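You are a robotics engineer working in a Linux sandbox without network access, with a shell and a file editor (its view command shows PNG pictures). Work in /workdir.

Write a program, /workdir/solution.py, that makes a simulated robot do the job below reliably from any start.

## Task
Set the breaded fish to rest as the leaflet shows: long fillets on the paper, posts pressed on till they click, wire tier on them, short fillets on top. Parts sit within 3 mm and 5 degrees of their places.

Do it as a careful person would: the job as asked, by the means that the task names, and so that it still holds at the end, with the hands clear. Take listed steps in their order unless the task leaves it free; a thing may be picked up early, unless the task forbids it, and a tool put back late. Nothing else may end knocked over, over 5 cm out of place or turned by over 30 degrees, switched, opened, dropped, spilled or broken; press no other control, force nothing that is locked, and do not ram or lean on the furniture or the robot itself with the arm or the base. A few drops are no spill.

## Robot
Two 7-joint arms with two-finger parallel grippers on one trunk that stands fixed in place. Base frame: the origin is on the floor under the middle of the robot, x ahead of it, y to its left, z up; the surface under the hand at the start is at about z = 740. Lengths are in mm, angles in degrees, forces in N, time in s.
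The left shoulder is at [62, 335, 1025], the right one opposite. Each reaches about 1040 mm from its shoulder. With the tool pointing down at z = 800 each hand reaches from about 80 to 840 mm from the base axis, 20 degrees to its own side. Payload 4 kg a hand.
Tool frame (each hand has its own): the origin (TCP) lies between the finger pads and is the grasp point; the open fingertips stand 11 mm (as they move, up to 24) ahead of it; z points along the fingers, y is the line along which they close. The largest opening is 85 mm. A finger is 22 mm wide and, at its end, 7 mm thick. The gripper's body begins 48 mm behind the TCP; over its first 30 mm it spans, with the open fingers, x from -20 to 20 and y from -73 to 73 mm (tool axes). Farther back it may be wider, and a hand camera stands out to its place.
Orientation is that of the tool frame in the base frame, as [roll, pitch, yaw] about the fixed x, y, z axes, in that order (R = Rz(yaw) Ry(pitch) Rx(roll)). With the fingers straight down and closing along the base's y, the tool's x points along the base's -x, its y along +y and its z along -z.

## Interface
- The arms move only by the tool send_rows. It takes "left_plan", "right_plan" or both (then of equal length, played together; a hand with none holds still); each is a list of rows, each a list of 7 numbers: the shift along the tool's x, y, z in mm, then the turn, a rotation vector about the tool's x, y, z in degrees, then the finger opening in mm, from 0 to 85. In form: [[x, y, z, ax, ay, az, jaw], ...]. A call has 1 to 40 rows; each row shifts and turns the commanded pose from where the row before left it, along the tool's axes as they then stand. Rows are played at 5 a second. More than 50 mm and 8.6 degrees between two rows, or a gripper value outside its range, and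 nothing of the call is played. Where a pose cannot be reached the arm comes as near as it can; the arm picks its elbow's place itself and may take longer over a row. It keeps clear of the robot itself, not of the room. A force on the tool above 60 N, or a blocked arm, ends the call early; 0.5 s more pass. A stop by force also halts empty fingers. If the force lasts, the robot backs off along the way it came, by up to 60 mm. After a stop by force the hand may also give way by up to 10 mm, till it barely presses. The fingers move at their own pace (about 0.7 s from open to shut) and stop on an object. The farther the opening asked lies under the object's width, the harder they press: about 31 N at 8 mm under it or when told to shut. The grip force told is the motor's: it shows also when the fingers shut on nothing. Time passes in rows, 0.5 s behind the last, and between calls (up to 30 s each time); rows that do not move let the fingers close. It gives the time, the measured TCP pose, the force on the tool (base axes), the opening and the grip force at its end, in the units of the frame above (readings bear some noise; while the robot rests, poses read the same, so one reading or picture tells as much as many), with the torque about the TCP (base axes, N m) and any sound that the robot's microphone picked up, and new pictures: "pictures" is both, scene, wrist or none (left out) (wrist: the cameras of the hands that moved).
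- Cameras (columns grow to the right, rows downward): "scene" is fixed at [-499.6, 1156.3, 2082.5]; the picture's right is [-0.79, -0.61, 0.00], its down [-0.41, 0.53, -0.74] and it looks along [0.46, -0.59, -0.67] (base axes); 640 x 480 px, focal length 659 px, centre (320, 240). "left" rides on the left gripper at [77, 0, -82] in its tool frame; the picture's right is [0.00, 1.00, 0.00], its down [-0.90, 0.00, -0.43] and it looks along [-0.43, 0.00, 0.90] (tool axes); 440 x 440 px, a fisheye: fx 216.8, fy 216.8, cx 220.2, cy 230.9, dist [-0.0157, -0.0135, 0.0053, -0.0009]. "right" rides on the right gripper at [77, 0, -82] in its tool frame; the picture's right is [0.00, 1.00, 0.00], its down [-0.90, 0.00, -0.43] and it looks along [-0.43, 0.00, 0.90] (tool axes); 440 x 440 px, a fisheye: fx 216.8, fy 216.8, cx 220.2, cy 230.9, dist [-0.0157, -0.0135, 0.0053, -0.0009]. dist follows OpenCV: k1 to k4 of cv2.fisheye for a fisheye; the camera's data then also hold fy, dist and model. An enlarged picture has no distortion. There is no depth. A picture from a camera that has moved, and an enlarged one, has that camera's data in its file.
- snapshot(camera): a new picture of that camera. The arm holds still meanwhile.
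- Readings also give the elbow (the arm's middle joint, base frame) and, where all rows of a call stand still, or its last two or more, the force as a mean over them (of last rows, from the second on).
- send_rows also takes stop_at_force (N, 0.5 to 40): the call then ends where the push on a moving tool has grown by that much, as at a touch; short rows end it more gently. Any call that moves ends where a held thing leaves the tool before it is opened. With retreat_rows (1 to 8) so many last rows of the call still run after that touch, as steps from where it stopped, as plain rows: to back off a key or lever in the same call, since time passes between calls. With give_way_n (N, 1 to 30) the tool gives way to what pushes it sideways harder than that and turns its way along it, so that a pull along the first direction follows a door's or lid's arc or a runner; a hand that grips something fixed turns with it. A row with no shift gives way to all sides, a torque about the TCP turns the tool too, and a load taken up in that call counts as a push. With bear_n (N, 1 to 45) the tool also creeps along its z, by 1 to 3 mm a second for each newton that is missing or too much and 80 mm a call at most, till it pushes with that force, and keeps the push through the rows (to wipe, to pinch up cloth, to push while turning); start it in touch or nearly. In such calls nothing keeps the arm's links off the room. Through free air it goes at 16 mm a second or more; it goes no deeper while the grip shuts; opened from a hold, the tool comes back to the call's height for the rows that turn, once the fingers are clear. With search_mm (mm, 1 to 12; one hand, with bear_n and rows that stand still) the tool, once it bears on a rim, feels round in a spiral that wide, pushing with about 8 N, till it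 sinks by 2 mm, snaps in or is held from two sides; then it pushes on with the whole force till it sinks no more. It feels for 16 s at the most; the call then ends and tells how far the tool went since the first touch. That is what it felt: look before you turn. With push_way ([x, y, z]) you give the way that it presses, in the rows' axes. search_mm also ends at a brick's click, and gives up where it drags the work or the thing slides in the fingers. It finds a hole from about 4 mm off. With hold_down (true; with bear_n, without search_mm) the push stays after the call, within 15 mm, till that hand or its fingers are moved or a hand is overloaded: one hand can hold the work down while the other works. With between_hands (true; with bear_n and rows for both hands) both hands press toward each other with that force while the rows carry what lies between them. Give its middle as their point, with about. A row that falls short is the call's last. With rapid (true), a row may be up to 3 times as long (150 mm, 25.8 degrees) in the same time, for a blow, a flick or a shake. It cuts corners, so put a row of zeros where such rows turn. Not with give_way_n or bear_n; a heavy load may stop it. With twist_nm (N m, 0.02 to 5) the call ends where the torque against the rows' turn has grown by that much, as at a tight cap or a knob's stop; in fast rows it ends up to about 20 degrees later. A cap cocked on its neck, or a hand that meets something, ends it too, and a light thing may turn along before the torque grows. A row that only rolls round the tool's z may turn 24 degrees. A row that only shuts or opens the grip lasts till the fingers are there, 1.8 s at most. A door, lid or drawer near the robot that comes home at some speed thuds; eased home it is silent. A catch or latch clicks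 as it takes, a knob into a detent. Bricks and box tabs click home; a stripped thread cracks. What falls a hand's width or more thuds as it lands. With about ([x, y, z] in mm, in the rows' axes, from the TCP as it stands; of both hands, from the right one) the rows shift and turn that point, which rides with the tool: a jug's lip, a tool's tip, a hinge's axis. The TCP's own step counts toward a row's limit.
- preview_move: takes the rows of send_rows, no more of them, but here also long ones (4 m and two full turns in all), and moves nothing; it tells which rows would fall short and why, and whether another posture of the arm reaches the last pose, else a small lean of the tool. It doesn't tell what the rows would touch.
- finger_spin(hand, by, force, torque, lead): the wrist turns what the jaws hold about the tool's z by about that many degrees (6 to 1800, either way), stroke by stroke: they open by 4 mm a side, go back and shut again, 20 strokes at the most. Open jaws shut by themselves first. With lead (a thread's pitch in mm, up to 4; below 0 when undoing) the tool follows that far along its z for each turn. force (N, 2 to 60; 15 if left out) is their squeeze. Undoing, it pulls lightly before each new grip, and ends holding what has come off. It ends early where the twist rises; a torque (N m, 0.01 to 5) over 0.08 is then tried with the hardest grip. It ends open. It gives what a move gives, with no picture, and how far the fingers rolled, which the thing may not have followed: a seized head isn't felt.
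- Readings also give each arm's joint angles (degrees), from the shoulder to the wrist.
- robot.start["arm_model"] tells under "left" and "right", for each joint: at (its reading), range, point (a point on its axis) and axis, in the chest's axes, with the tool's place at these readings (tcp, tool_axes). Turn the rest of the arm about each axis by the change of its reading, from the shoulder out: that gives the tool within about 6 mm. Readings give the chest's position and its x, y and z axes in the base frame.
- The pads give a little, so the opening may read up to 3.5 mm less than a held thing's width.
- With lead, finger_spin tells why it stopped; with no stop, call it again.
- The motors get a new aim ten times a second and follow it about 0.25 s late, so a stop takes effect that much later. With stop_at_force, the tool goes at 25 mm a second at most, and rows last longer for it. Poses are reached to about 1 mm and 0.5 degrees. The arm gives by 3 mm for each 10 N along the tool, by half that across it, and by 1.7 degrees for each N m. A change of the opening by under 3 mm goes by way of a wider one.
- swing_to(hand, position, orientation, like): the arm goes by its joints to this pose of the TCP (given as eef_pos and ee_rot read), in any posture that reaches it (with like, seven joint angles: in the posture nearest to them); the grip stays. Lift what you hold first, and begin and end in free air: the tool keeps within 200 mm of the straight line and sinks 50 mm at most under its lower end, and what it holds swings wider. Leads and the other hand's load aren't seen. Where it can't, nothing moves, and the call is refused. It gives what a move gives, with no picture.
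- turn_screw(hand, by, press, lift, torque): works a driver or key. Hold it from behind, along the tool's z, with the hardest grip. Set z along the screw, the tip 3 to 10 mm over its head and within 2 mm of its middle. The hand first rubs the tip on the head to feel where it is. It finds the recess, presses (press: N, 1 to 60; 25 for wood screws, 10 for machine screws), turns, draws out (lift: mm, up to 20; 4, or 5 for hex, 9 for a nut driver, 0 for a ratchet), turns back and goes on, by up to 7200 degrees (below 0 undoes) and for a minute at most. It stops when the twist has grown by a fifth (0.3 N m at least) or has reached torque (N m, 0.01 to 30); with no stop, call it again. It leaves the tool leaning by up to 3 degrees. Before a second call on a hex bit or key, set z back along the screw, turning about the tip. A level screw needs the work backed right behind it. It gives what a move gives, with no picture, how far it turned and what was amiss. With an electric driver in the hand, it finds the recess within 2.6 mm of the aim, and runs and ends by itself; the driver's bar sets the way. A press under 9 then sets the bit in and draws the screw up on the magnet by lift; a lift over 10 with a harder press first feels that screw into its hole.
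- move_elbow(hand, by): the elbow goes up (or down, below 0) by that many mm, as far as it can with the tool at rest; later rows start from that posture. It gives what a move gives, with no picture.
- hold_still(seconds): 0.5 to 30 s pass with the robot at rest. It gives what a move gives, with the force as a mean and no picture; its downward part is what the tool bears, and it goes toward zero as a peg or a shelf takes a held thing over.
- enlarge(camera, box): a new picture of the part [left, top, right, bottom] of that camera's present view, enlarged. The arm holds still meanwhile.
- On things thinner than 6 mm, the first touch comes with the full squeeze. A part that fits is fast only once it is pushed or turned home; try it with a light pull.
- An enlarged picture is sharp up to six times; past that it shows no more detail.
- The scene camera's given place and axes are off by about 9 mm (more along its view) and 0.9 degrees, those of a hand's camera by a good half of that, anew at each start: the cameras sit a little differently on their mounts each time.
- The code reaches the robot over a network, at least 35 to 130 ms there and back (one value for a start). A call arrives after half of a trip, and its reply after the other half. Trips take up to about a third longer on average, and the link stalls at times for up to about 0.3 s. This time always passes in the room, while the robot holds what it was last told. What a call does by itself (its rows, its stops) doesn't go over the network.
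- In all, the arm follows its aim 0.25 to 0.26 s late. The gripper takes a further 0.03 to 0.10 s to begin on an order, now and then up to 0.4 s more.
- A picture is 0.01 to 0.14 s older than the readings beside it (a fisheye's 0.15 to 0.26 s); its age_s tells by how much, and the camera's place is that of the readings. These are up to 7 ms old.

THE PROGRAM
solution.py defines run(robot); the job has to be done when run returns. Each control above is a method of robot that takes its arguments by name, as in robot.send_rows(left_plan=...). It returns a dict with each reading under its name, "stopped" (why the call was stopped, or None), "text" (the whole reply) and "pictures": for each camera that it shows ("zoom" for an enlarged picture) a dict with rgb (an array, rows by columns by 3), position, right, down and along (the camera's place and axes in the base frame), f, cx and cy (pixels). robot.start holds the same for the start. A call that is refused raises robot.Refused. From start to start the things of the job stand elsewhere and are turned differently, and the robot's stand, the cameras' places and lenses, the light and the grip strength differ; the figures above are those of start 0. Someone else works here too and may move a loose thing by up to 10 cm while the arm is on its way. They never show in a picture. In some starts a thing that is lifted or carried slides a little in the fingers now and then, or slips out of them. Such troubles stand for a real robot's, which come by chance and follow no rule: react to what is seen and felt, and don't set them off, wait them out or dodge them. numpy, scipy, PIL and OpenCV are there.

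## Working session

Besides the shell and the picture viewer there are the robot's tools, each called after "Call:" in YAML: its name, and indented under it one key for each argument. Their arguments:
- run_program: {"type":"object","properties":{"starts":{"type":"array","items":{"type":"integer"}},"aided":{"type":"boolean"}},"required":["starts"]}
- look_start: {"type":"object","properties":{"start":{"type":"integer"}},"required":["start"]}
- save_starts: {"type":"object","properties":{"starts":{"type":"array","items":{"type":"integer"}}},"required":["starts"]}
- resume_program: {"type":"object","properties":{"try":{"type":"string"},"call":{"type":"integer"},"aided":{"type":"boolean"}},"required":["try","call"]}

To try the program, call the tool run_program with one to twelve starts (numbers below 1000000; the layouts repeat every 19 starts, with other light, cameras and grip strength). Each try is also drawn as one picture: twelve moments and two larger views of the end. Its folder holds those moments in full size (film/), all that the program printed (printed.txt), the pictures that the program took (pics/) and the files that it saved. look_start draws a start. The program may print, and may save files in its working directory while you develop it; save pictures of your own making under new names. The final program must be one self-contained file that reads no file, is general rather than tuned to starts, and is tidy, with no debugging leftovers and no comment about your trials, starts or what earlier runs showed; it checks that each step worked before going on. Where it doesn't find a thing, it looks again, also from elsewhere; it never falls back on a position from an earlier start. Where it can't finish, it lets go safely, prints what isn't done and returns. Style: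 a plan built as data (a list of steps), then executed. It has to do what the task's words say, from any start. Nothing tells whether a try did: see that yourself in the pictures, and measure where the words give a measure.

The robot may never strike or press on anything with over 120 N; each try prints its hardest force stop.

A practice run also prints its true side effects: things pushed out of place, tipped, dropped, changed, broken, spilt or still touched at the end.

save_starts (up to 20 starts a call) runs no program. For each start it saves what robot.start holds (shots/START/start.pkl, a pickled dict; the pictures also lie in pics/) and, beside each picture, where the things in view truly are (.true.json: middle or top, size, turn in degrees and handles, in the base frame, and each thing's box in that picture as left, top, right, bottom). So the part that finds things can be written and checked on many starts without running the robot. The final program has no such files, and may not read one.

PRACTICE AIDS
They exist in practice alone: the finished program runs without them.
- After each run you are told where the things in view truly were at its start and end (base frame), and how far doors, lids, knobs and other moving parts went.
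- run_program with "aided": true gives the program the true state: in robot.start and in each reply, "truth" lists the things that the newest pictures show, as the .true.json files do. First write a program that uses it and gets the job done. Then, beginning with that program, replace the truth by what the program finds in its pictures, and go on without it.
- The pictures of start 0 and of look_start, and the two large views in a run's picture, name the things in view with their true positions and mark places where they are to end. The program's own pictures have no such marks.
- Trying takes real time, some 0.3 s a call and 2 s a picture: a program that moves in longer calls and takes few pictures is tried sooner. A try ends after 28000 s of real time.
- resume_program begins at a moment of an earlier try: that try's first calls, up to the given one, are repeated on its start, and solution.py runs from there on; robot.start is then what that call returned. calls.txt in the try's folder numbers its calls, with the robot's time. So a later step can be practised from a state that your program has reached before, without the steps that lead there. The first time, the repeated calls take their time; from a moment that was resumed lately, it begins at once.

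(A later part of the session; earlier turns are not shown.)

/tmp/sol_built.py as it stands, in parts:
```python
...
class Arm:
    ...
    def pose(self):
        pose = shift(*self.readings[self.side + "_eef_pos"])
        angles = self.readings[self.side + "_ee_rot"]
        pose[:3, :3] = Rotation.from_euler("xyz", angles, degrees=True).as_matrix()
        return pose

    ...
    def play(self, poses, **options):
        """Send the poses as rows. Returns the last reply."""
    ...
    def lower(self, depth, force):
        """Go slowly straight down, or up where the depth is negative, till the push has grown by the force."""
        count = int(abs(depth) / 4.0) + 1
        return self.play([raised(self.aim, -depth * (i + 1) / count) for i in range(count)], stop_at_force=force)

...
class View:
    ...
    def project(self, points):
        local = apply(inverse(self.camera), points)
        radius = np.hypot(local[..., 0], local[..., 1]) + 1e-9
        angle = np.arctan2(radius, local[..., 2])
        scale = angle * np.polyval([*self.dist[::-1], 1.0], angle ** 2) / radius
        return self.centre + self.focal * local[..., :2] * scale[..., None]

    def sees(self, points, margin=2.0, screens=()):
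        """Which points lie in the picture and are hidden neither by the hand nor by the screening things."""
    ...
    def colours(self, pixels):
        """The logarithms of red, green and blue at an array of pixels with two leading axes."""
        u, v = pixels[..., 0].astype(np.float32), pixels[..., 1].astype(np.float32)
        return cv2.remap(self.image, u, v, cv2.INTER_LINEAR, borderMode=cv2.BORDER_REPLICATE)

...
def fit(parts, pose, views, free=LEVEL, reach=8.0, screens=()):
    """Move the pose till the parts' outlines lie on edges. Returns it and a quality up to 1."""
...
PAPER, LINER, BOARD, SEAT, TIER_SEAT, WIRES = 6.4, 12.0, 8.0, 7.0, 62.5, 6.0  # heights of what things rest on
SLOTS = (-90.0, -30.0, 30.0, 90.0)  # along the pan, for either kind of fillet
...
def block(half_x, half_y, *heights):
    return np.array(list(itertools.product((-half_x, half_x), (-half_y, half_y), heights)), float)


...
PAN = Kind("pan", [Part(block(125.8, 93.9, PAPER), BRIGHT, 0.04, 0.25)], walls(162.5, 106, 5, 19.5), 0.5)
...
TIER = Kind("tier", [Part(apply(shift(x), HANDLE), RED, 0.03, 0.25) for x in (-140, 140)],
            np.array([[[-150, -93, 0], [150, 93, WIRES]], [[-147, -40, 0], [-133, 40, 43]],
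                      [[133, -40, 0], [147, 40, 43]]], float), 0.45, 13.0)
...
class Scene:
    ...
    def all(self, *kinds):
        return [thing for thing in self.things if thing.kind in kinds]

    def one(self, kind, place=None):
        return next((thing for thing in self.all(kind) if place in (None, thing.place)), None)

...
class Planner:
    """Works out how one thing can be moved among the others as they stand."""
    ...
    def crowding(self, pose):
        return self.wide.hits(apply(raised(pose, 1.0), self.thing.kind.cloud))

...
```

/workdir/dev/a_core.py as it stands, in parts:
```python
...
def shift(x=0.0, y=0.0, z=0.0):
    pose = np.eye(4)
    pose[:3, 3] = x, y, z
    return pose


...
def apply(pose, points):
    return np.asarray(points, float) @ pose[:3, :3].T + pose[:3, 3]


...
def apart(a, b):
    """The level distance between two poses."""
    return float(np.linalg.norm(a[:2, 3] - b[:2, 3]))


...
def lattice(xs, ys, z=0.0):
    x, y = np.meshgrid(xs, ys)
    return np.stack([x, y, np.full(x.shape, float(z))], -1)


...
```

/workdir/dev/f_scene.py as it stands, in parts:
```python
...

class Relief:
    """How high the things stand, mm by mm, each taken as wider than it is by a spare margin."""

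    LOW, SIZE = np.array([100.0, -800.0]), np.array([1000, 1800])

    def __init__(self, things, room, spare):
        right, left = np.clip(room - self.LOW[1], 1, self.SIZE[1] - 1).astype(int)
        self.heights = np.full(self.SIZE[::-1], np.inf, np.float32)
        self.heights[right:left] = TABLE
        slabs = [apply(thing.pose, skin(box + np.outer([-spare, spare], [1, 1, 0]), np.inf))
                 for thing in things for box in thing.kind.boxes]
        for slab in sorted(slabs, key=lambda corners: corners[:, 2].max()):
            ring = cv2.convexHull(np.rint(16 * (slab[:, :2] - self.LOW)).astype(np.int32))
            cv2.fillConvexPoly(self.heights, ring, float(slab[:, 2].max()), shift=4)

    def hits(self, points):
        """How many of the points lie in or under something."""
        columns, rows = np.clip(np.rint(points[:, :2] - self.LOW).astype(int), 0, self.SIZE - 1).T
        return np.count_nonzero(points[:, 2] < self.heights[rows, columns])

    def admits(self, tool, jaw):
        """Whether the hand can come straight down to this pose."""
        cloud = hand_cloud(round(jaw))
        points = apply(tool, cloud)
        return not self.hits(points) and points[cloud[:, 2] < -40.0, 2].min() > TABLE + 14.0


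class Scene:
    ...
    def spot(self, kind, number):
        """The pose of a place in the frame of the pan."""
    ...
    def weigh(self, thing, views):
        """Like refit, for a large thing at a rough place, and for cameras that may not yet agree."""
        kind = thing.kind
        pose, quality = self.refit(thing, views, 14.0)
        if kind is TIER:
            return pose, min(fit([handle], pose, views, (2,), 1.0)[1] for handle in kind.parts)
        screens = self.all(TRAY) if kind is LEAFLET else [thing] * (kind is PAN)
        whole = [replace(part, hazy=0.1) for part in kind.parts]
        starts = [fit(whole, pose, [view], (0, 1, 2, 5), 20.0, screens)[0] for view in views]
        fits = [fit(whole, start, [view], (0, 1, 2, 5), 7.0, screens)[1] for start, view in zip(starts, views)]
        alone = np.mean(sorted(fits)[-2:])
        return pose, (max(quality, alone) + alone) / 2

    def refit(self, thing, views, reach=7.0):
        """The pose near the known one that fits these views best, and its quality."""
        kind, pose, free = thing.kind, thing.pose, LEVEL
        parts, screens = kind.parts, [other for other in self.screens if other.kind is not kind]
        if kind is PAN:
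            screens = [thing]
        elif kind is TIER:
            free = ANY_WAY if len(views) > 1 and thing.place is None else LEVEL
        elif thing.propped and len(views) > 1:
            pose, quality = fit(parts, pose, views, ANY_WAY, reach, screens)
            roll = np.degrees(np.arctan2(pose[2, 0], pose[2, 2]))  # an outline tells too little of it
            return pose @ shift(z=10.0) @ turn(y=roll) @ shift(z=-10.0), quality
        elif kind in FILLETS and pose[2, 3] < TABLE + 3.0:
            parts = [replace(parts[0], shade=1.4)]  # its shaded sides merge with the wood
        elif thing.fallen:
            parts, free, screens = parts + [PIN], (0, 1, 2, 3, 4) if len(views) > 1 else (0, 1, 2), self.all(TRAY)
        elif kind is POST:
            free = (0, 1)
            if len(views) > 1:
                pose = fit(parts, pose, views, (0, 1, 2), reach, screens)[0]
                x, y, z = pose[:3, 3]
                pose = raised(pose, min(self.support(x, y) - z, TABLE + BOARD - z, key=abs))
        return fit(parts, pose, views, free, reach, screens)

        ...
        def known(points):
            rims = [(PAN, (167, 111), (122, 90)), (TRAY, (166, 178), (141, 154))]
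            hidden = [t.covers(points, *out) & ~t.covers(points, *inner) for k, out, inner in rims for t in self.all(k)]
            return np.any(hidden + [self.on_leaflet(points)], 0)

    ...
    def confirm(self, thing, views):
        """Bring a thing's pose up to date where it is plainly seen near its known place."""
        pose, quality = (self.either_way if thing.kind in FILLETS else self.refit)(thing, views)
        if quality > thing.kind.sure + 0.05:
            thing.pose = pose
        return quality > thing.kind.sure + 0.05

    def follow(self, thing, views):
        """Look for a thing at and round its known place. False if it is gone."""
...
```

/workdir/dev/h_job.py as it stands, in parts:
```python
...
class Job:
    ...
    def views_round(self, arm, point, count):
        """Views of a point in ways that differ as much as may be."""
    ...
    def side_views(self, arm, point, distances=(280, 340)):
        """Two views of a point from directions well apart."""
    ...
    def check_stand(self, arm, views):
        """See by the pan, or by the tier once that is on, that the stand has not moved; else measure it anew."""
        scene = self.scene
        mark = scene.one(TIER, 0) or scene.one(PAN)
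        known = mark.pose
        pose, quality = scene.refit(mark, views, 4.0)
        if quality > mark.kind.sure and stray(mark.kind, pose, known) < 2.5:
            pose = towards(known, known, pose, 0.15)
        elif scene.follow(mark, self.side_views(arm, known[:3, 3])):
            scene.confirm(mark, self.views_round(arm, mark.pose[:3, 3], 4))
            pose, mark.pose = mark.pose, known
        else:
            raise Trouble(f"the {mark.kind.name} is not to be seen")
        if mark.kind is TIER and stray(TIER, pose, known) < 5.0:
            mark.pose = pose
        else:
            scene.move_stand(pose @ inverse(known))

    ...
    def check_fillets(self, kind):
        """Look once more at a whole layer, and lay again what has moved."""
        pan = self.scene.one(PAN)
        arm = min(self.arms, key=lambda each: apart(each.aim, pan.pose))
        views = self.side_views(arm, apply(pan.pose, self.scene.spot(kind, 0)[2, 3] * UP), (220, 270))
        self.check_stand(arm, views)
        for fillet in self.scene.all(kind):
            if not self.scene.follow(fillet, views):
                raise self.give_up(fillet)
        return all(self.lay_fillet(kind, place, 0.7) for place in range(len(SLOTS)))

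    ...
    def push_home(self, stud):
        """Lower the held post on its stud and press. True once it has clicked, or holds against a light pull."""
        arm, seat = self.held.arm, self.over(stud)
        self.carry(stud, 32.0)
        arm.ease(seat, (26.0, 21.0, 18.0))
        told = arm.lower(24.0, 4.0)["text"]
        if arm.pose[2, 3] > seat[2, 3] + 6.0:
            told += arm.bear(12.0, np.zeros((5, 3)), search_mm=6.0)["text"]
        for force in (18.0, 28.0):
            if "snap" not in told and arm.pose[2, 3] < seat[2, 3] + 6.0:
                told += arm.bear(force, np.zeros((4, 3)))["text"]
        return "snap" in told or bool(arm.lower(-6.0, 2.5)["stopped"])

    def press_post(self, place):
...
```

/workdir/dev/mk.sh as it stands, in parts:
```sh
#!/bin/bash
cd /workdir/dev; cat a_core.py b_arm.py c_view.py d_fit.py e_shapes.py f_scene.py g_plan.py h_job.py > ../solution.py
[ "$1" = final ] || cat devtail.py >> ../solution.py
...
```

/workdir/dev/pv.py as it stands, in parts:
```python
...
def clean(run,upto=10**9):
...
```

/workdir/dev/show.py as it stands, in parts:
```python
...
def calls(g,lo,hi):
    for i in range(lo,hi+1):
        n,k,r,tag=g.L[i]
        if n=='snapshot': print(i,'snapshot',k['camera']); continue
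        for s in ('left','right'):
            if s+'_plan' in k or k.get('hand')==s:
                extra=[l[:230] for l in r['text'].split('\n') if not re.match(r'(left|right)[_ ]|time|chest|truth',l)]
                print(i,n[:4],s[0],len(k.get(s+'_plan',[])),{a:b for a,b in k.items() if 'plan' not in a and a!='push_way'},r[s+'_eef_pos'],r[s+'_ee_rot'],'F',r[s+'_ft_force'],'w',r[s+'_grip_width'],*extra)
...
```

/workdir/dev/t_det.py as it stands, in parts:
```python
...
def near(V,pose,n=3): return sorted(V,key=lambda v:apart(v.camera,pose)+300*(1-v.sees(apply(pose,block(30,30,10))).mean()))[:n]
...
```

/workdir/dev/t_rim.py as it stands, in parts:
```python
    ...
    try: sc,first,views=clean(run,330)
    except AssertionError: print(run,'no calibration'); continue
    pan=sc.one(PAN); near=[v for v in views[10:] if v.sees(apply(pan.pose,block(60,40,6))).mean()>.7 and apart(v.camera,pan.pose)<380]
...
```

```bash
cd /workdir/dev; grep -n "def lattice" -A4 a_core.py; cat > t_rim2.py <<'E'
from pv import *
def end_contrast(pose, views):
    pairs = apply(pose, np.array([lattice([-x, x], np.arange(-70., 71., 10.), PAPER).reshape(-1,3) for x in (118, 140)]))
    falls = [np.subtract(*view.colours(view.project(pairs)).mean(-1))[view.sees(pairs).all(0)] for view in views]
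    return np.percentile(np.concatenate(falls+[[0.0]]), [25,50])
runs=sys.argv[1:]
for run in runs:
    try: sc,first,views=clean(run,400)
    except AssertionError: print(run,'no calibration'); continue
    pan=sc.one(PAN); near=[v for v in views[10:] if v.sees(apply(pan.pose,block(60,40,6))).mean()>.7 and apart(v.camera,pan.pose)<380 and v.call<330]
    rows=np.array([[end_contrast(pan.pose@shift(d),[a,b]) for d in (0,29,-29,6,-6,0)] for a,b in zip(near,near[1:])])
    for k in (0,1): print(run,len(rows),'true',np.percentile(rows[:,0,k],[0,10,50]).round(2),'alias',np.percentile(rows[:,1:3,k],[50,90,100]).round(2),'6 off',np.percentile(rows[:,3:5,k],[0,10,50]).round(2),end=' | ' if k==0 else '\n')
E
export OMP_NUM_THREADS=1 OPENBLAS_NUM_THREADS=1
(timeout 400 python3 -u t_rim2.py 028_start306 028_start305 028_start307 028_start309 028_start310 027_start293 027_start295 025_start262 025_start263 025_start264 025_start265 > /tmp/r1.txt 2>&1 &
timeout 400 python3 -u t_rim2.py 028_start311 028_start312 028_start313 028_start314 028_start315 027_start297 027_start300 025_start266 025_start267 025_start268 025_start269 > /tmp/r2.txt 2>&1; wait); cat /tmp/r1.txt /tmp/r2.txt | sed 's/| 0.._start[0-9]* [0-9]*/|/'
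```

```text
105:def lattice(xs, ys, z=0.0):
106-    x, y = np.meshgrid(xs, ys)
107-    return np.stack([x, y, np.full(x.shape, float(z))], -1)
108-
109-
028_start306 44 true [-0.43 -0.11  0.55] alias [-0.29 -0.01  0.02] 6 off [-0.89 -0.15  0.57] | true [-0.16  0.5   0.79] alias [-0.03  0.03  0.37] 6 off [-0.49  0.3   0.74]
028_start305 36 true [0.43 0.57 0.71] alias [-0.24 -0.03  0.01] 6 off [0.35 0.56 0.7 ] | true [0.7  0.75 0.86] alias [-0.03  0.    0.05] 6 off [0.67 0.73 0.81]
028_start307 39 true [0.19 0.43 0.61] alias [-0.2  -0.02  0.25] 6 off [0.2  0.43 0.61] | true [0.35 0.57 0.71] alias [-0.03  0.06  0.52] 6 off [0.44 0.6  0.76]
028_start309 40 true [0.01 0.32 0.55] alias [-0.2   0.    0.38] 6 off [-0.19  0.28  0.57] | true [0.2  0.46 0.76] alias [-0.02  0.08  0.5 ] 6 off [0.04 0.49 0.76]
028_start310 34 true [0.38 0.51 0.65] alias [-0.19 -0.02  0.1 ] 6 off [0.37 0.5  0.66] | true [0.59 0.68 0.78] alias [-0.02  0.02  0.52] 6 off [0.55 0.7  0.78]
027_start293 46 true [0.29 0.38 0.61] alias [-0.22 -0.01  0.23] 6 off [0.27 0.45 0.61] | true [0.46 0.56 0.74] alias [-0.02  0.04  0.33] 6 off [0.49 0.58 0.74]
027_start295 39 true [-0.02  0.5   0.66] alias [-0.23 -0.03  0.31] 6 off [-0.03  0.5   0.66] | true [0.35 0.63 0.76] alias [-0.03  0.01  0.42] 6 off [0.4  0.62 0.77]
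025_start262 45 true [0.23 0.37 0.66] alias [-0.28 -0.    0.17] 6 off [0.18 0.39 0.66] | true [0.37 0.56 0.77] alias [-0.03  0.13  0.34] 6 off [0.4  0.6  0.77]
025_start263 42 true [0.04 0.39 0.63] alias [-0.26 -0.    0.22] 6 off [0.09 0.42 0.62] | true [0.46 0.58 0.73] alias [-0.01  0.13  0.44] 6 off [0.48 0.63 0.75]
025_start264 40 true [0.48 0.5  0.62] alias [-0.19 -0.02  0.37] 6 off [0.42 0.51 0.63] | true [0.54 0.65 0.75] alias [-0.02  0.03  0.5 ] 6 off [0.59 0.64 0.76]
025_start265 40 true [0.37 0.43 0.61] alias [-0.21 -0.01  0.24] 6 off [0.37 0.46 0.61] | true [0.43 0.64 0.8 ] alias [-0.01  0.06  0.42] 6 off [0.45 0.61 0.8 ]
028_start311 48 true [0.34 0.46 0.63] alias [-0.23 -0.02  0.22] 6 off [0.31 0.46 0.65] | true [0.54 0.63 0.88] alias [-0.05  0.07  0.32] 6 off [0.55 0.63 0.84]
028_start312 42 true [0.05 0.35 0.61] alias [-0.21 -0.02  0.21] 6 off [0.01 0.33 0.59] | true [0.33 0.54 0.75] alias [-0.02  0.1   0.34] 6 off [0.28 0.57 0.76]
028_start313 39 true [0.08 0.34 0.59] alias [-0.21 -0.01  0.27] 6 off [0.06 0.34 0.58] | true [0.38 0.5  0.68] alias [-0.02  0.15  0.45] 6 off [0.3  0.52 0.69]
028_start314 39 true [0.07 0.46 0.62] alias [-0.24 -0.01  0.35] 6 off [0.05 0.45 0.64] | true [0.31 0.58 0.76] alias [-0.03  0.07  0.57] 6 off [0.32 0.6  0.76]
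028_start315 48 true [0.37 0.43 0.58] alias [-0.28 -0.01  0.15] 6 off [0.3  0.42 0.56] | true [0.5  0.6  0.74] alias [-0.05  0.03  0.31] 6 off [0.5  0.58 0.77]
027_start297 38 true [0.36 0.47 0.65] alias [-0.34 -0.    0.14] 6 off [0.29 0.46 0.65] | true [0.47 0.6  0.79] alias [-0.01  0.16  0.31] 6 off [0.46 0.61 0.81]
027_start300 37 true [-0.07  0.3   0.64] alias [-0.21 -0.01  0.2 ] 6 off [-0.12  0.26  0.63] | true [0.22 0.44 0.75] alias [-0.02  0.11  0.56] 6 off [0.05 0.5  0.75]
025_start266 43 true [0.26 0.41 0.59] alias [-0.24 -0.    0.27] 6 off [0.17 0.45 0.6 ] | true [0.52 0.64 0.75] alias [-0.01  0.11  0.47] 6 off [0.52 0.62 0.78]
025_start267 40 true [0.29 0.4  0.64] alias [-0.26 -0.03  0.13] 6 off [0.27 0.42 0.63] | true [0.47 0.58 0.79] alias [-0.03  0.01  0.25] 6 off [0.46 0.56 0.74]
025_start268 41 true [0.42 0.47 0.61] alias [-0.26 -0.01  0.39] 6 off [0.37 0.45 0.62] | true [0.58 0.61 0.8 ] alias [-0.03  0.21  0.51] 6 off [0.52 0.62 0.8 ]
025_start269 40 true [0.2  0.39 0.62] alias [-0.25 -0.01  0.25] 6 off [0.1  0.43 0.62] | true [0.37 0.58 0.82] alias [-0.02  0.09  0.42] 6 off [0.29 0.57 0.82]
```

```bash
cd /workdir/dev; cat g_plan.py; sed -n 1,30p a_core.py
```

```text
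# ---------------------------------------------------------------- choosing how to grip

@dataclass
class Move:
    """One way to take a thing to a spot on the pan."""
    arm: Arm
    grip: np.ndarray  # the tool's pose in the thing's frame
    jaw: float        # the opening with which the fingers come down
    spot: np.ndarray  # where it goes, in the frame of the pan
    cost: float
    final: bool = True


LET_GO = {LONG: 46.0, SHORT: 46.0, POST: 40.0, TIER: 34.0}
TURNS = [turn(z=yaw) for yaw in range(0, 360, 15)]


@cache
def fillet_grips(kind):
    """The grips across a fillet: cost, the tool's pose and the opening, the best first."""
    options = []
    for yaw, lean, along, jaw in itertools.product((90, -90), (0, 14, -14, 26, -26), (0, 1, -1, 2, -2), (58, 52, 47)):
        tool, tip = pointing(yaw, lean), fingertip(kind.width)
        height = 2.3 - apply(tool, block(11, 0, tip))[:, 2].min()
        middle = along * kind.boxes[-1, 1, 1] / 6.0 - 2.0
        grip = shift(0.0, middle - (tip - 7.0) * tool[1, 2], height) @ tool
        options.append((abs(lean) / 6 + 1.2 * along ** 2 + (58 - jaw) / 5, grip, float(jaw)))
    return sorted(options, key=lambda option: option[0])


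class Planner:
    """Works out how one thing can be moved among the others as they stand."""

    def __init__(self, scene, arms, thing):
        self.scene, self.arms, self.thing = scene, arms, thing
        self.pan, self.ceiling = scene.one(PAN).pose, scene.ceiling
        self.tight, self.wide = scene.relief(thing, 0.8), scene.relief(thing, 4.0)

    def hover(self, pose, grip):
        """The tool's pose when the thing has been lifted over everything."""
        return raised(pose @ grip, max(self.ceiling - pose[2, 3], 55.0))

    def usable(self, arm, pose, grip, jaw, relief=None):
        """Whether the hand can come straight down to this grip on the thing at this pose."""
        tool = pose @ grip
        return (all(apart(tool, other.park) > 280.0 for other in self.arms if other is not arm)
                and all(sum(mismatch(tool, snag)) > 6.0 for snag in self.scene.snags)
                and (relief or self.tight).admits(tool, jaw) and arm.room(tool, self.hover(pose, grip)) > 0.0)

    def crowding(self, pose):
        return self.wide.hits(apply(raised(pose, 1.0), self.thing.kind.cloud))

    def best(self, place):
        """The next move of the thing toward a place, or None."""
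        goal = self.scene.spot(self.thing.kind, place)
        return {POST: self.post_route, TIER: self.tier_move}.get(self.thing.kind, self.fillet_route)(goal)

    def fillet_move(self, pose, spot):
        target, let_go = self.pan @ spot, LET_GO[self.thing.kind]
        if self.crowding(target):
            return None
        for cost, grip, jaw in fillet_grips(self.thing.kind):
            if self.tight.admits(pose @ grip, jaw) and self.tight.admits(target @ grip, let_go):
                arms = [arm for arm in self.arms
                        if self.usable(arm, pose, grip, jaw) and self.usable(arm, target, grip, let_go)]
                if arms:
                    return Move(arms[0], grip, jaw, spot, cost + (not self.wide.admits(pose @ grip, jaw)))
        return None

    def fillet_route(self, goal):
        """Straight to the goal, or else to a free place from which the fillet can be passed on."""
        move, step = self.fillet_move(self.thing.pose, goal), (self.pan @ goal - self.thing.pose)[:3, 3]
        if not move and 2.0 < np.linalg.norm(step) < 45.0:
            move = self.slide(shift(*step[:2]) @ self.thing.pose)
        for number, yaw in itertools.product((3, 2, 1, 0), (0.0, 180.0)):
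            stop = self.scene.spot(self.thing.kind, number) @ turn(z=yaw)
            if not move and self.fillet_move(self.pan @ stop, goal):
                move = self.fillet_move(self.thing.pose, stop)
                move = move and replace(move, cost=move.cost + 20.0, final=False)
        return move

    def aside(self):
        """A move to a free place in the tray, or None."""
        tray = inverse(self.pan) @ self.scene.one(TRAY).pose
        for x, y, yaw in itertools.product((-80, -15, 50, 100), (80, 0, -80), (0, 180)):
            spot = tray @ flat(x, y, LINER, yaw)
            move = self.fillet_move(self.thing.pose, spot)
            if move and self.wide.admits(self.pan @ spot @ move.grip, 60.0):
                return replace(move, final=False)
        return None

    def drag(self):
        """How to slide a hemmed-in fillet to where the fingers fit round it, or None."""
        pose, grips = self.thing.pose, [grip for _, grip, _ in fillet_grips(self.thing.kind)[:2]]
        tray, now = self.scene.one(TRAY).pose, self.crowding(pose)
        foremost = min(tray[0, 3] - TABLE_EDGE + 30.0, pose[0, 3] - 2.5)
        for distance in (25.0, 45.0, 70.0, 100.0, 140.0, 190.0, 240.0):
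            options = []
            for rotation in TURNS:
                step = distance * (tray @ rotation)[:3, 1]
                end = shift(*step) @ pose
                if end[0, 3] > foremost and any(self.wide.admits(end @ grip, 60.0) for grip in grips):
                    way = [self.crowding(shift(*(share * step)) @ pose) for share in np.arange(1, 9) / 8]
                    if max(way) <= 1.2 * now:
                        options.append((sum(way), end))
            move = self.slide(*(end for _, end in sorted(options, key=lambda option: option[0])))
            if move:
                return move
        return None

    def slide(self, *ends):
        """How a fingertip on its back can slide the fillet to one of these poses, or None."""
        pose = self.thing.pose
        for lean, end, arm, yaw in itertools.product((0, 20, -20), ends, self.arms, (90, -90, 0, 180)):
            grip = shift(0.0, -4.0, 20.0) @ pointing(yaw, lean) @ shift(z=-fingertip(0.0))
            if self.usable(arm, pose, grip, 0.0) and self.usable(arm, end, grip, 0.0):
                return Move(arm, grip, 0.0, inverse(self.pan) @ end, 40.0 + apart(pose, end), False)
        return None

    def post_move(self, pose, stud):
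        """A post may be turned about its own axis; a fallen one is gripped askew and so stood up."""
        floor = self.scene.support(*pose[:2, 3]) + 0.8
        if self.thing.fallen:
            floor = max(floor, apply(pose, 27.5 * UP)[2] - 9.5)
            skyward = np.degrees(np.arctan2(pose[2, 1], pose[2, 0]))
            turns, leans = (turn(z=skyward), turn(z=skyward + 180.0)), (35.0, 45.0, -25.0, 55.0, -35.0, 65.0)
            ways = itertools.product((30.0, 22.0, 40.0), (13.0, 18.0, 22.0), (36.0, 28.0), [self.tight])
        else:
            turns, leans = TURNS, (0.0, 12.0, 22.0, -12.0, 32.0)
            ways = (37.0, 11.0, 48.0, self.wide), (37.0, 11.0, 34.0, self.tight), (45.0, 11.0, 30.0, self.tight)
        for lean, (height, back, jaw, relief), arm in itertools.product(leans, ways, self.arms):
            tool = pointing(0.0, lean)
            hold = shift(*(height * UP - back * tool[:3, 2])) @ tool
            grips = [rotation @ hold for rotation in turns]
            grips = [grip for grip in grips if self.usable(arm, pose, grip, jaw, relief)
                     and apply(pose @ grip, block(11, 0, fingertip(POST.width)))[:, 2].min() > floor]
            ends = [stud @ rotation @ hold for rotation in TURNS * bool(grips)
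                    if self.usable(arm, self.pan @ stud @ rotation, hold, LET_GO[POST], self.wide)]
            if ends:
                first = np.array([arm.posture(pose @ grip) for grip in grips])[:, None]
                last = np.array([arm.posture(self.pan @ end) for end in ends])[None]
                effort = (np.abs(first[..., 1] - arm.joints[6]) + np.abs(last[..., 1] - first[..., 1])) / 20.0
                effort -= np.minimum(first[..., 0], 15.0) + np.minimum(last[..., 0], 15.0)
                grip, end = np.unravel_index(effort.argmin(), effort.shape)
                cost = abs(lean) / 6 + apart(pose, self.pan @ stud) / 100 - tilt_of(pose)
                return Move(arm, grips[grip], jaw, ends[end] @ inverse(grips[grip]), cost)
        return None

    def post_route(self, stud):
        """Straight to the stud, or else, lying as it is, to a place in the tray where it can be stood up."""
        pose, tray = self.thing.pose, self.scene.one(TRAY).pose
        move, bearing = self.post_move(pose, stud), np.degrees(np.arctan2(pose[1, 2], pose[0, 2]))
        if move or not self.thing.fallen:
            return move
        hold = pointing(bearing) @ shift(z=7.0 - fingertip(POST.width))
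        for height, rotation, arm in itertools.product((28.0, 14.0, 42.0), TURNS[::12], self.arms):
            grip = inverse(pose) @ shift(*apply(pose, height * UP)) @ rotation @ hold
            if self.usable(arm, pose, grip, 28.0):
                for x, y, heading in itertools.product((0, -70, 70), (0, 70, -70), TURNS[::2]):
                    stop = tray @ shift(x, y, LINER + 10.0) @ heading @ hold @ inverse(grip)
                    free = not self.crowding(stop) and self.usable(arm, stop, grip, LET_GO[POST], self.wide)
                    if free and self.post_move(stop, stud):
                        return Move(arm, grip, 28.0, inverse(self.pan) @ stop, -50.0, False)
        return None

    def tier_move(self, seat):
        """The tier is held by either handle and may go on either way round."""
        pose, leans, options = self.thing.pose, (0, 15, -15, 28, -28), []
        for arm, x, yaw, lean, way in itertools.product(self.arms, (-140, 140), (90, -90), leans, (0, 180)):
            tool, spot = pointing(yaw, lean), seat @ turn(z=way)
            grip = shift(x, 0.0, 36.0) @ tool
            if all(self.usable(arm, at, grip, 40.0, self.wide) for at in (pose, self.pan @ spot)):
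                start, end = (raised(self.hover(at, grip), 25.0) for at in (pose, self.pan @ spot))
                swing = abs(arm.sweep(start, end, arm.posture(start)[1]))
                room = arm.room(*arm.way(start, end, inverse(grip)))
                far_side = max(-arm.outward * (end[1, 3] - self.pan[1, 3]), 0.0)
                cost = swing / 20 + abs(lean) / 3 - min(room, 10.0) + far_side / 10
                options.append(Move(arm, grip, 40.0, spot, cost))
        return min(options, key=lambda move: move.cost, default=None)


"""Set breaded fish to rest on a two-tier stand, as the leaflet shows.

Lengths are in mm, angles in degrees, forces in N. A pose is a 4x4 matrix in the
base frame. Every thing has its own frame with the origin in the middle of its foot.
"""
import itertools
from contextlib import suppress
from dataclasses import dataclass, replace
from functools import cache, cached_property

import cv2
import numpy as np
from scipy.fft import fft2, ifft2, next_fast_len
from scipy.ndimage import gaussian_filter1d
from scipy.optimize import least_squares
from scipy.spatial import cKDTree
from scipy.spatial.transform import Rotation


class Trouble(Exception):
    """An attempt did not work; the step may be tried again."""


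# ---------------------------------------------------------------- geometry

UP = np.array([0.0, 0.0, 1.0])


def shift(x=0.0, y=0.0, z=0.0):
    pose = np.eye(4)
```

```bash
cd /workdir/dev; python3 - <<'E'
def sub(f,old,new):
    s=open(f).read(); assert s.count(old)==1,(f,old,s.count(old)); open(f,'w').write(s.replace(old,new))
sub('f_scene.py','''class Relief:''','''def off_paper(pose, views):
    """A penalty on a pose of the pan at which its bare ends do not look darker than the paper beside them."""
    strips = [lattice([-x, x], np.arange(-70.0, 71.0, 10.0), PAPER).reshape(-1, 3) for x in (118.0, 140.0)]
    pairs = apply(pose, np.array(strips))
    falls = [np.subtract(*view.colours(view.project(pairs)).mean(-1))[view.sees(pairs).all(0)] for view in views]
    return 0.4 * np.clip(0.45 - np.percentile(np.concatenate(falls + [[0.0]]), 25), 0.0, 0.7)


class Relief:''')
sub('f_scene.py','''        alone = np.mean(sorted(fits)[-2:])
''','''        alone = np.mean(sorted(fits)[-2:]) - (off_paper(pose, views) if kind is PAN else 0.0)
''')
sub('f_scene.py','''        if kind is PAN:
            screens = [thing]
        elif kind is TIER:
''','''        if kind is PAN:
            pose, quality = fit(parts, pose, views, free, reach, [thing])
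            return pose, quality - off_paper(pose, views)
        if kind is TIER:
''')
sub('h_job.py','''        elif scene.follow(mark, self.side_views(arm, known[:3, 3])):
            scene.confirm(mark, self.views_round(arm, mark.pose[:3, 3], 4))
''','''        elif scene.follow(mark, self.side_views(arm, known[:3, 3])):
            scene.follow(mark, self.views_round(arm, mark.pose[:3, 3], 4))
''')
sub('h_job.py','''        return "snap" in told or bool(arm.lower(-6.0, 2.5)["stopped"])
''','''        if "snap" in told or abs(arm.pose[2, 3] - seat[2, 3]) > 3.5:
            return "snap" in told
        arm.play([arm.aim] * 3)  # the push has to fade before a pull can be felt
        return bool(arm.lower(-6.0, 2.5)["stopped"])
''')
sub('h_job.py','''        """Look once more at a whole layer, and lay again what has moved."""
        pan = self.scene.one(PAN)
''','''        """Look once more at a whole layer, and lay again what has moved."""
        def blocked(place):
            fillet, goal = self.scene.one(kind, place), pan.pose @ self.scene.spot(kind, place)
            return bool(fillet and Planner(self.scene, self.arms, fillet).crowding(goal))

        pan = self.scene.one(PAN)
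''')
sub('h_job.py','''0.7) for place in range(len(SLOTS)))''','''0.7) for place in sorted(range(len(SLOTS)), key=blocked))''')
E
python3 - <<'E'
import glob,os
run='/workdir/runs/028_start306'
pics=sorted(int(os.path.basename(f).split('_')[0]) for f in glob.glob(run+'/pics/*t.json'))[2:]
L=open(run+'/calls.txt').read().split('\n'); sn=[i for i,l in enumerate(L) if 'snapshot' in l]
m=dict(zip(pics,sn))
for p in (337,410): print(p,' | '.join(l.replace('send_rows','r') for l in L[m[p]:m[p]+16]))
E
```

```text
337 298 587.5 s snapshot | 299 591.1 s r | 300 592.5 s r | 301 593.6 s r | 302 594.8 s r | 303 596.3 s r | 304 602.3 s r | 305 603.6 s r | 306 605.0 s r | 307 605.9 s r | 308 607.3 s r | 309 609.5 s r | 310 613.5 s r | 311 618.1 s r | 312 618.1 s snapshot | 313 619.9 s r
410 367 722.3 s snapshot | 368 727.5 s r | 369 728.6 s r | 370 729.8 s r | 371 731.0 s r | 372 732.9 s r | 373 734.2 s r | 374 735.6 s r | 375 737.8 s r | 376 738.9 s r | 377 744.0 s r | 378 748.0 s r | 379 748.0 s snapshot | 380 749.8 s r | 381 749.9 s snapshot | 382 751.3 s r
```

```bash
cd /workdir/dev; cat > ../solution.py <<'E'
import numpy as np
from scipy.spatial.transform import Rotation
def run(robot):
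    r=robot.start; R=Rotation.from_euler('xyz',r['left_ee_rot'],degrees=True).as_matrix()
    def tell(n,r): print(n,r['left_eef_pos'],r['left_ft_force'],r['left_grip_width'],r.get('stopped'),'snap' in r.get('text',''))
    tell('start',r)
    tell('bear',robot.send_rows(left_plan=[[0,0,0,0,0,0,3.0]]*4,bear_n=28.0,push_way=[float(v) for v in -R[2]]))
    tell('still',robot.send_rows(left_plan=[[0,0,0,0,0,0,3.0]]*3))
    tell('pull',robot.send_rows(left_plan=[[*map(float,3*R[2]),0,0,0,3.0]]*2,stop_at_force=2.5))
    tell('still',robot.send_rows(left_plan=[[0,0,0,0,0,0,3.0]]*3))
E
```

```text
(no output)
```

Call:
resume_program:
  try: "028_start306"
  call: 305

```text
start 306: the program ran to its end; ended at 608 s after 4 calls; force stops 0; side effects: tier post is still touched; picture: runs/029_start306/film.png
truly, at the start (base frame, mm): lined resting pan middle [515.0, 55.0, 750.0], turned -90.0 degrees; upper wire tier middle [486.0, 516.0, 769.0], turned 49.0 degrees; long breaded fillet middle [576.0, -198.0, 762.0], turned -87.0 degrees; long breaded fillet middle [568.0, -266.0, 762.0], turned 88.0 degrees; long breaded fillet middle [455.0, -487.0, 750.0], turned 75.0 degrees; long breaded fillet middle [642.0, -376.0, 762.0], turned 16.0 degrees; short breaded fillet middle [429.0, -198.0, 762.0], turned -87.0 degrees; short breaded fillet middle [656.0, -82.0, 750.0], turned -177.0 degrees; short breaded fillet middle [429.0, -334.0, 762.0], turned -92.0 degrees; short breaded fillet middle [421.0, -402.0, 762.0], turned 93.0 degrees; rack post middle [695.0, 238.0, 776.0], turned -159.0 degrees; rack post middle [684.0, 121.0, 776.0], turned 80.0 degrees; rack post middle [384.0, 84.0, 776.0], turned -14.0 degrees; rack post middle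 [327.0, 214.0, 776.0], turned -168.0 degrees; black dredging tray middle [510.0, -300.0, 756.0], turned -90.0 degrees; resting stand leaflet middle [848.0, -14.0, 873.0], turned -100.0 degrees
truly, at the end (base frame, mm): lined resting pan middle [515.0, 55.0, 750.0], turned -90.0 degrees; upper wire tier middle [486.0, 516.0, 769.0], turned 49.0 degrees; long breaded fillet middle [514.0, 115.0, 757.0], turned -89.0 degrees; long breaded fillet middle [515.0, 174.0, 757.0], turned -90.0 degrees; long breaded fillet middle [514.0, -5.0, 757.0], turned -92.0 degrees; long breaded fillet middle [514.0, 55.0, 757.0], turned -90.0 degrees; short breaded fillet middle [429.0, -198.0, 762.0], turned -87.0 degrees; short breaded fillet middle [656.0, -82.0, 750.0], turned -177.0 degrees; short breaded fillet middle [429.0, -334.0, 762.0], turned -92.0 degrees; short breaded fillet middle [421.0, -402.0, 762.0], turned 93.0 degrees; rack post middle [598.0, 230.0, 776.0], turned -159.0 degrees; rack post middle [684.0, 121.0, 776.0], turned 80.0 degrees; rack post middle [384.0, 84.0, 776.0], turned -14.0 degrees; rack post middle [327.0, 214.0, 776.0], turned -168.0 degrees; white drying board middle [505.0, 390.0, 750.0], turned -90.0 degrees; black dredging tray middle [510.0, -300.0, 756.0], turned -90.0 degrees
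start [599.0, 229.3, 788.2] [-4.5, 1.2, 18.3] 18.6 None False
bear [599.3, 229.2, 788.0] [-8.6, 2.3, 28.5] 18.6 None False
still [599.5, 229.2, 788.0] [-7.9, 1.5, 28.4] 18.6 None False
pull [599.1, 229.4, 788.1] [0.3, 0.9, 1.3] 18.6 stopped in row 2 (left hand): the force on the tool changed by as much as was asked; the commanded pose now lies on the row's line, as far along as the tool got False
still [597.7, 230.0, 787.9] [-0.7, 0.5, 0.1] 18.6 None False
```

Call:
resume_program:
  try: "028_start306"
  call: 373

```text
start 306: the program ran to its end; ended at 739 s after 4 calls; force stops 0; side effects: tier post is still touched; picture: runs/030_start306/film.png
truly, at the start (base frame, mm): lined resting pan middle [515.0, 55.0, 750.0], turned -90.0 degrees; upper wire tier middle [486.0, 516.0, 769.0], turned 49.0 degrees; long breaded fillet middle [576.0, -198.0, 762.0], turned -87.0 degrees; long breaded fillet middle [568.0, -266.0, 762.0], turned 88.0 degrees; long breaded fillet middle [455.0, -487.0, 750.0], turned 75.0 degrees; long breaded fillet middle [642.0, -376.0, 762.0], turned 16.0 degrees; short breaded fillet middle [429.0, -198.0, 762.0], turned -87.0 degrees; short breaded fillet middle [656.0, -82.0, 750.0], turned -177.0 degrees; short breaded fillet middle [429.0, -334.0, 762.0], turned -92.0 degrees; short breaded fillet middle [421.0, -402.0, 762.0], turned 93.0 degrees; rack post middle [695.0, 238.0, 776.0], turned -159.0 degrees; rack post middle [684.0, 121.0, 776.0], turned 80.0 degrees; rack post middle [384.0, 84.0, 776.0], turned -14.0 degrees; rack post middle [327.0, 214.0, 776.0], turned -168.0 degrees; black dredging tray middle [510.0, -300.0, 756.0], turned -90.0 degrees; resting stand leaflet middle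 [848.0, -14.0, 873.0], turned -100.0 degrees
truly, at the end (base frame, mm): lined resting pan middle [515.0, 55.0, 750.0], turned -90.0 degrees; upper wire tier middle [486.0, 516.0, 769.0], turned 49.0 degrees; long breaded fillet middle [514.0, 114.0, 757.0], turned -89.0 degrees; long breaded fillet middle [515.0, 174.0, 757.0], turned -90.0 degrees; long breaded fillet middle [514.0, -5.0, 757.0], turned -92.0 degrees; long breaded fillet middle [514.0, 55.0, 757.0], turned -90.0 degrees; short breaded fillet middle [429.0, -198.0, 762.0], turned -87.0 degrees; short breaded fillet middle [656.0, -82.0, 750.0], turned -177.0 degrees; short breaded fillet middle [429.0, -334.0, 762.0], turned -92.0 degrees; short breaded fillet middle [421.0, -402.0, 762.0], turned 93.0 degrees; rack post middle [598.0, 229.0, 776.0], turned -159.0 degrees; rack post middle [598.0, -85.0, 783.0], turned 65.0 degrees; rack post middle [384.0, 84.0, 776.0], turned -14.0 degrees; rack post middle [431.0, 228.0, 776.0], turned 176.0 degrees; black dredging tray middle [510.0, -300.0, 756.0], turned -90.0 degrees; resting stand leaflet middle [848.0, -14.0, 873.0], turned -100.0 degrees
start [598.1, -84.7, 793.6] [-4.1, 5.6, 16.5] 18.6 None True
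bear [598.0, -84.9, 793.0] [-8.8, 9.3, 27.1] 18.6 None False
still [598.0, -84.9, 793.0] [-8.6, 9.1, 27.3] 18.6 None False
pull [597.9, -84.9, 793.0] [-0.6, 0.8, 1.1] 18.6 stopped in row 2 (left hand): the force on the tool changed by as much as was asked; the commanded pose now lies on the row's line, as far along as the tool got False
still [597.8, -84.9, 793.0] [2.3, 0.7, -0.2] 18.6 None False
```

```bash
cd /workdir/dev; python3 - <<'E'
s=open('../solution.py').read().split('\n')
s=s[:7]+[s[8],s[8],s[9]]
open('../solution.py','w').write('\n'.join(s)+'\n')
E
cat ../solution.py | tail -4
```

```text
    tell('bear',robot.send_rows(left_plan=[[0,0,0,0,0,0,3.0]]*4,bear_n=28.0,push_way=[float(v) for v in -R[2]]))
    tell('pull',robot.send_rows(left_plan=[[*map(float,3*R[2]),0,0,0,3.0]]*2,stop_at_force=2.5))
    tell('pull',robot.send_rows(left_plan=[[*map(float,3*R[2]),0,0,0,3.0]]*2,stop_at_force=2.5))
    tell('still',robot.send_rows(left_plan=[[0,0,0,0,0,0,3.0]]*3))
```

Call:
resume_program:
  try: "028_start306"
  call: 305

```text
start 306: the program ran to its end; ended at 608 s after 4 calls; force stops 0; side effects: tier post is still touched; picture: runs/031_start306/film.png
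truly, at the start (base frame, mm): lined resting pan middle [515.0, 55.0, 750.0], turned -90.0 degrees; upper wire tier middle [486.0, 516.0, 769.0], turned 49.0 degrees; long breaded fillet middle [576.0, -198.0, 762.0], turned -87.0 degrees; long breaded fillet middle [568.0, -266.0, 762.0], turned 88.0 degrees; long breaded fillet middle [455.0, -487.0, 750.0], turned 75.0 degrees; long breaded fillet middle [642.0, -376.0, 762.0], turned 16.0 degrees; short breaded fillet middle [429.0, -198.0, 762.0], turned -87.0 degrees; short breaded fillet middle [656.0, -82.0, 750.0], turned -177.0 degrees; short breaded fillet middle [429.0, -334.0, 762.0], turned -92.0 degrees; short breaded fillet middle [421.0, -402.0, 762.0], turned 93.0 degrees; rack post middle [695.0, 238.0, 776.0], turned -159.0 degrees; rack post middle [684.0, 121.0, 776.0], turned 80.0 degrees; rack post middle [384.0, 84.0, 776.0], turned -14.0 degrees; rack post middle [327.0, 214.0, 776.0], turned -168.0 degrees; black dredging tray middle [510.0, -300.0, 756.0], turned -90.0 degrees; resting stand leaflet middle [848.0, -14.0, 873.0], turned -100.0 degrees
truly, at the end (base frame, mm): lined resting pan middle [515.0, 55.0, 750.0], turned -90.0 degrees; upper wire tier middle [486.0, 516.0, 769.0], turned 49.0 degrees; long breaded fillet middle [514.0, 115.0, 757.0], turned -89.0 degrees; long breaded fillet middle [515.0, 174.0, 757.0], turned -90.0 degrees; long breaded fillet middle [514.0, -5.0, 757.0], turned -92.0 degrees; long breaded fillet middle [514.0, 55.0, 757.0], turned -90.0 degrees; short breaded fillet middle [429.0, -198.0, 762.0], turned -87.0 degrees; short breaded fillet middle [656.0, -82.0, 750.0], turned -177.0 degrees; short breaded fillet middle [429.0, -334.0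, 762.0], turned -92.0 degrees; short breaded fillet middle [421.0, -402.0, 762.0], turned 93.0 degrees; rack post middle [598.0, 230.0, 781.0], turned -159.0 degrees; rack post middle [684.0, 121.0, 776.0], turned 80.0 degrees; rack post middle [384.0, 84.0, 776.0], turned -14.0 degrees; rack post middle [327.0, 214.0, 776.0], turned -168.0 degrees; white drying board middle [505.0, 390.0, 750.0], turned -90.0 degrees; black dredging tray middle [510.0, -300.0, 756.0], turned -90.0 degrees
start [599.0, 229.3, 788.2] [-4.5, 1.2, 18.3] 18.6 None False
bear [599.3, 229.2, 788.0] [-8.6, 2.3, 28.5] 18.6 None False
pull [599.1, 229.2, 788.1] [-0.4, 0.1, 1.0] 18.6 stopped in row 2 (left hand): the force on the tool changed by as much as was asked; the commanded pose now lies on the row's line, as far along as the tool got False
pull [598.5, 229.7, 793.5] [-0.1, 0.2, 0.0] 18.6 None False
still [598.4, 229.6, 793.5] [0.0, 0.9, -0.5] 18.6 None False
```

Call:
resume_program:
  try: "028_start306"
  call: 373

```text
start 306: the program ran to its end; ended at 739 s after 4 calls; force stops 0; side effects: tier post is still touched; picture: runs/032_start306/film.png
truly, at the start (base frame, mm): lined resting pan middle [515.0, 55.0, 750.0], turned -90.0 degrees; upper wire tier middle [486.0, 516.0, 769.0], turned 49.0 degrees; long breaded fillet middle [576.0, -198.0, 762.0], turned -87.0 degrees; long breaded fillet middle [568.0, -266.0, 762.0], turned 88.0 degrees; long breaded fillet middle [455.0, -487.0, 750.0], turned 75.0 degrees; long breaded fillet middle [642.0, -376.0, 762.0], turned 16.0 degrees; short breaded fillet middle [429.0, -198.0, 762.0], turned -87.0 degrees; short breaded fillet middle [656.0, -82.0, 750.0], turned -177.0 degrees; short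 breaded fillet middle [429.0, -334.0, 762.0], turned -92.0 degrees; short breaded fillet middle [421.0, -402.0, 762.0], turned 93.0 degrees; rack post middle [695.0, 238.0, 776.0], turned -159.0 degrees; rack post middle [684.0, 121.0, 776.0], turned 80.0 degrees; rack post middle [384.0, 84.0, 776.0], turned -14.0 degrees; rack post middle [327.0, 214.0, 776.0], turned -168.0 degrees; black dredging tray middle [510.0, -300.0, 756.0], turned -90.0 degrees; resting stand leaflet middle [848.0, -14.0, 873.0], turned -100.0 degrees
truly, at the end (base frame, mm): lined resting pan middle [515.0, 55.0, 750.0], turned -90.0 degrees; upper wire tier middle [486.0, 516.0, 769.0], turned 49.0 degrees; long breaded fillet middle [514.0, 114.0, 757.0], turned -89.0 degrees; long breaded fillet middle [515.0, 174.0, 757.0], turned -90.0 degrees; long breaded fillet middle [514.0, -5.0, 757.0], turned -92.0 degrees; long breaded fillet middle [514.0, 55.0, 757.0], turned -90.0 degrees; short breaded fillet middle [429.0, -198.0, 762.0], turned -87.0 degrees; short breaded fillet middle [656.0, -82.0, 750.0], turned -177.0 degrees; short breaded fillet middle [429.0, -334.0, 762.0], turned -92.0 degrees; short breaded fillet middle [421.0, -402.0, 762.0], turned 93.0 degrees; rack post middle [598.0, 229.0, 776.0], turned -159.0 degrees; rack post middle [598.0, -85.0, 783.0], turned 65.0 degrees; rack post middle [384.0, 84.0, 776.0], turned -14.0 degrees; rack post middle [431.0, 228.0, 776.0], turned 176.0 degrees; black dredging tray middle [510.0, -300.0, 756.0], turned -90.0 degrees; resting stand leaflet middle [848.0, -14.0, 873.0], turned -100.0 degrees
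start [598.1, -84.7, 793.6] [-4.1, 5.6, 16.5] 18.6 None True
bear [598.0, -84.9, 793.0] [-8.8, 9.3, 27.1] 18.6 None False
pull [597.9, -84.9, 793.0] [0.1, 0.7, 1.5] 18.6 stopped in row 2 (left hand): the force on the tool changed by as much as was asked; the commanded pose now lies on the row's line, as far along as the tool got False
pull [597.7, -85.0, 793.0] [-1.4, -0.9, -0.4] 18.6 stopped in row 2 (left hand): the force on the tool changed by as much as was asked; the commanded pose now lies on the row's line, as far along as the tool got False
still [597.7, -85.0, 793.0] [-0.5, 0.2, -0.8] 18.6 None False
```

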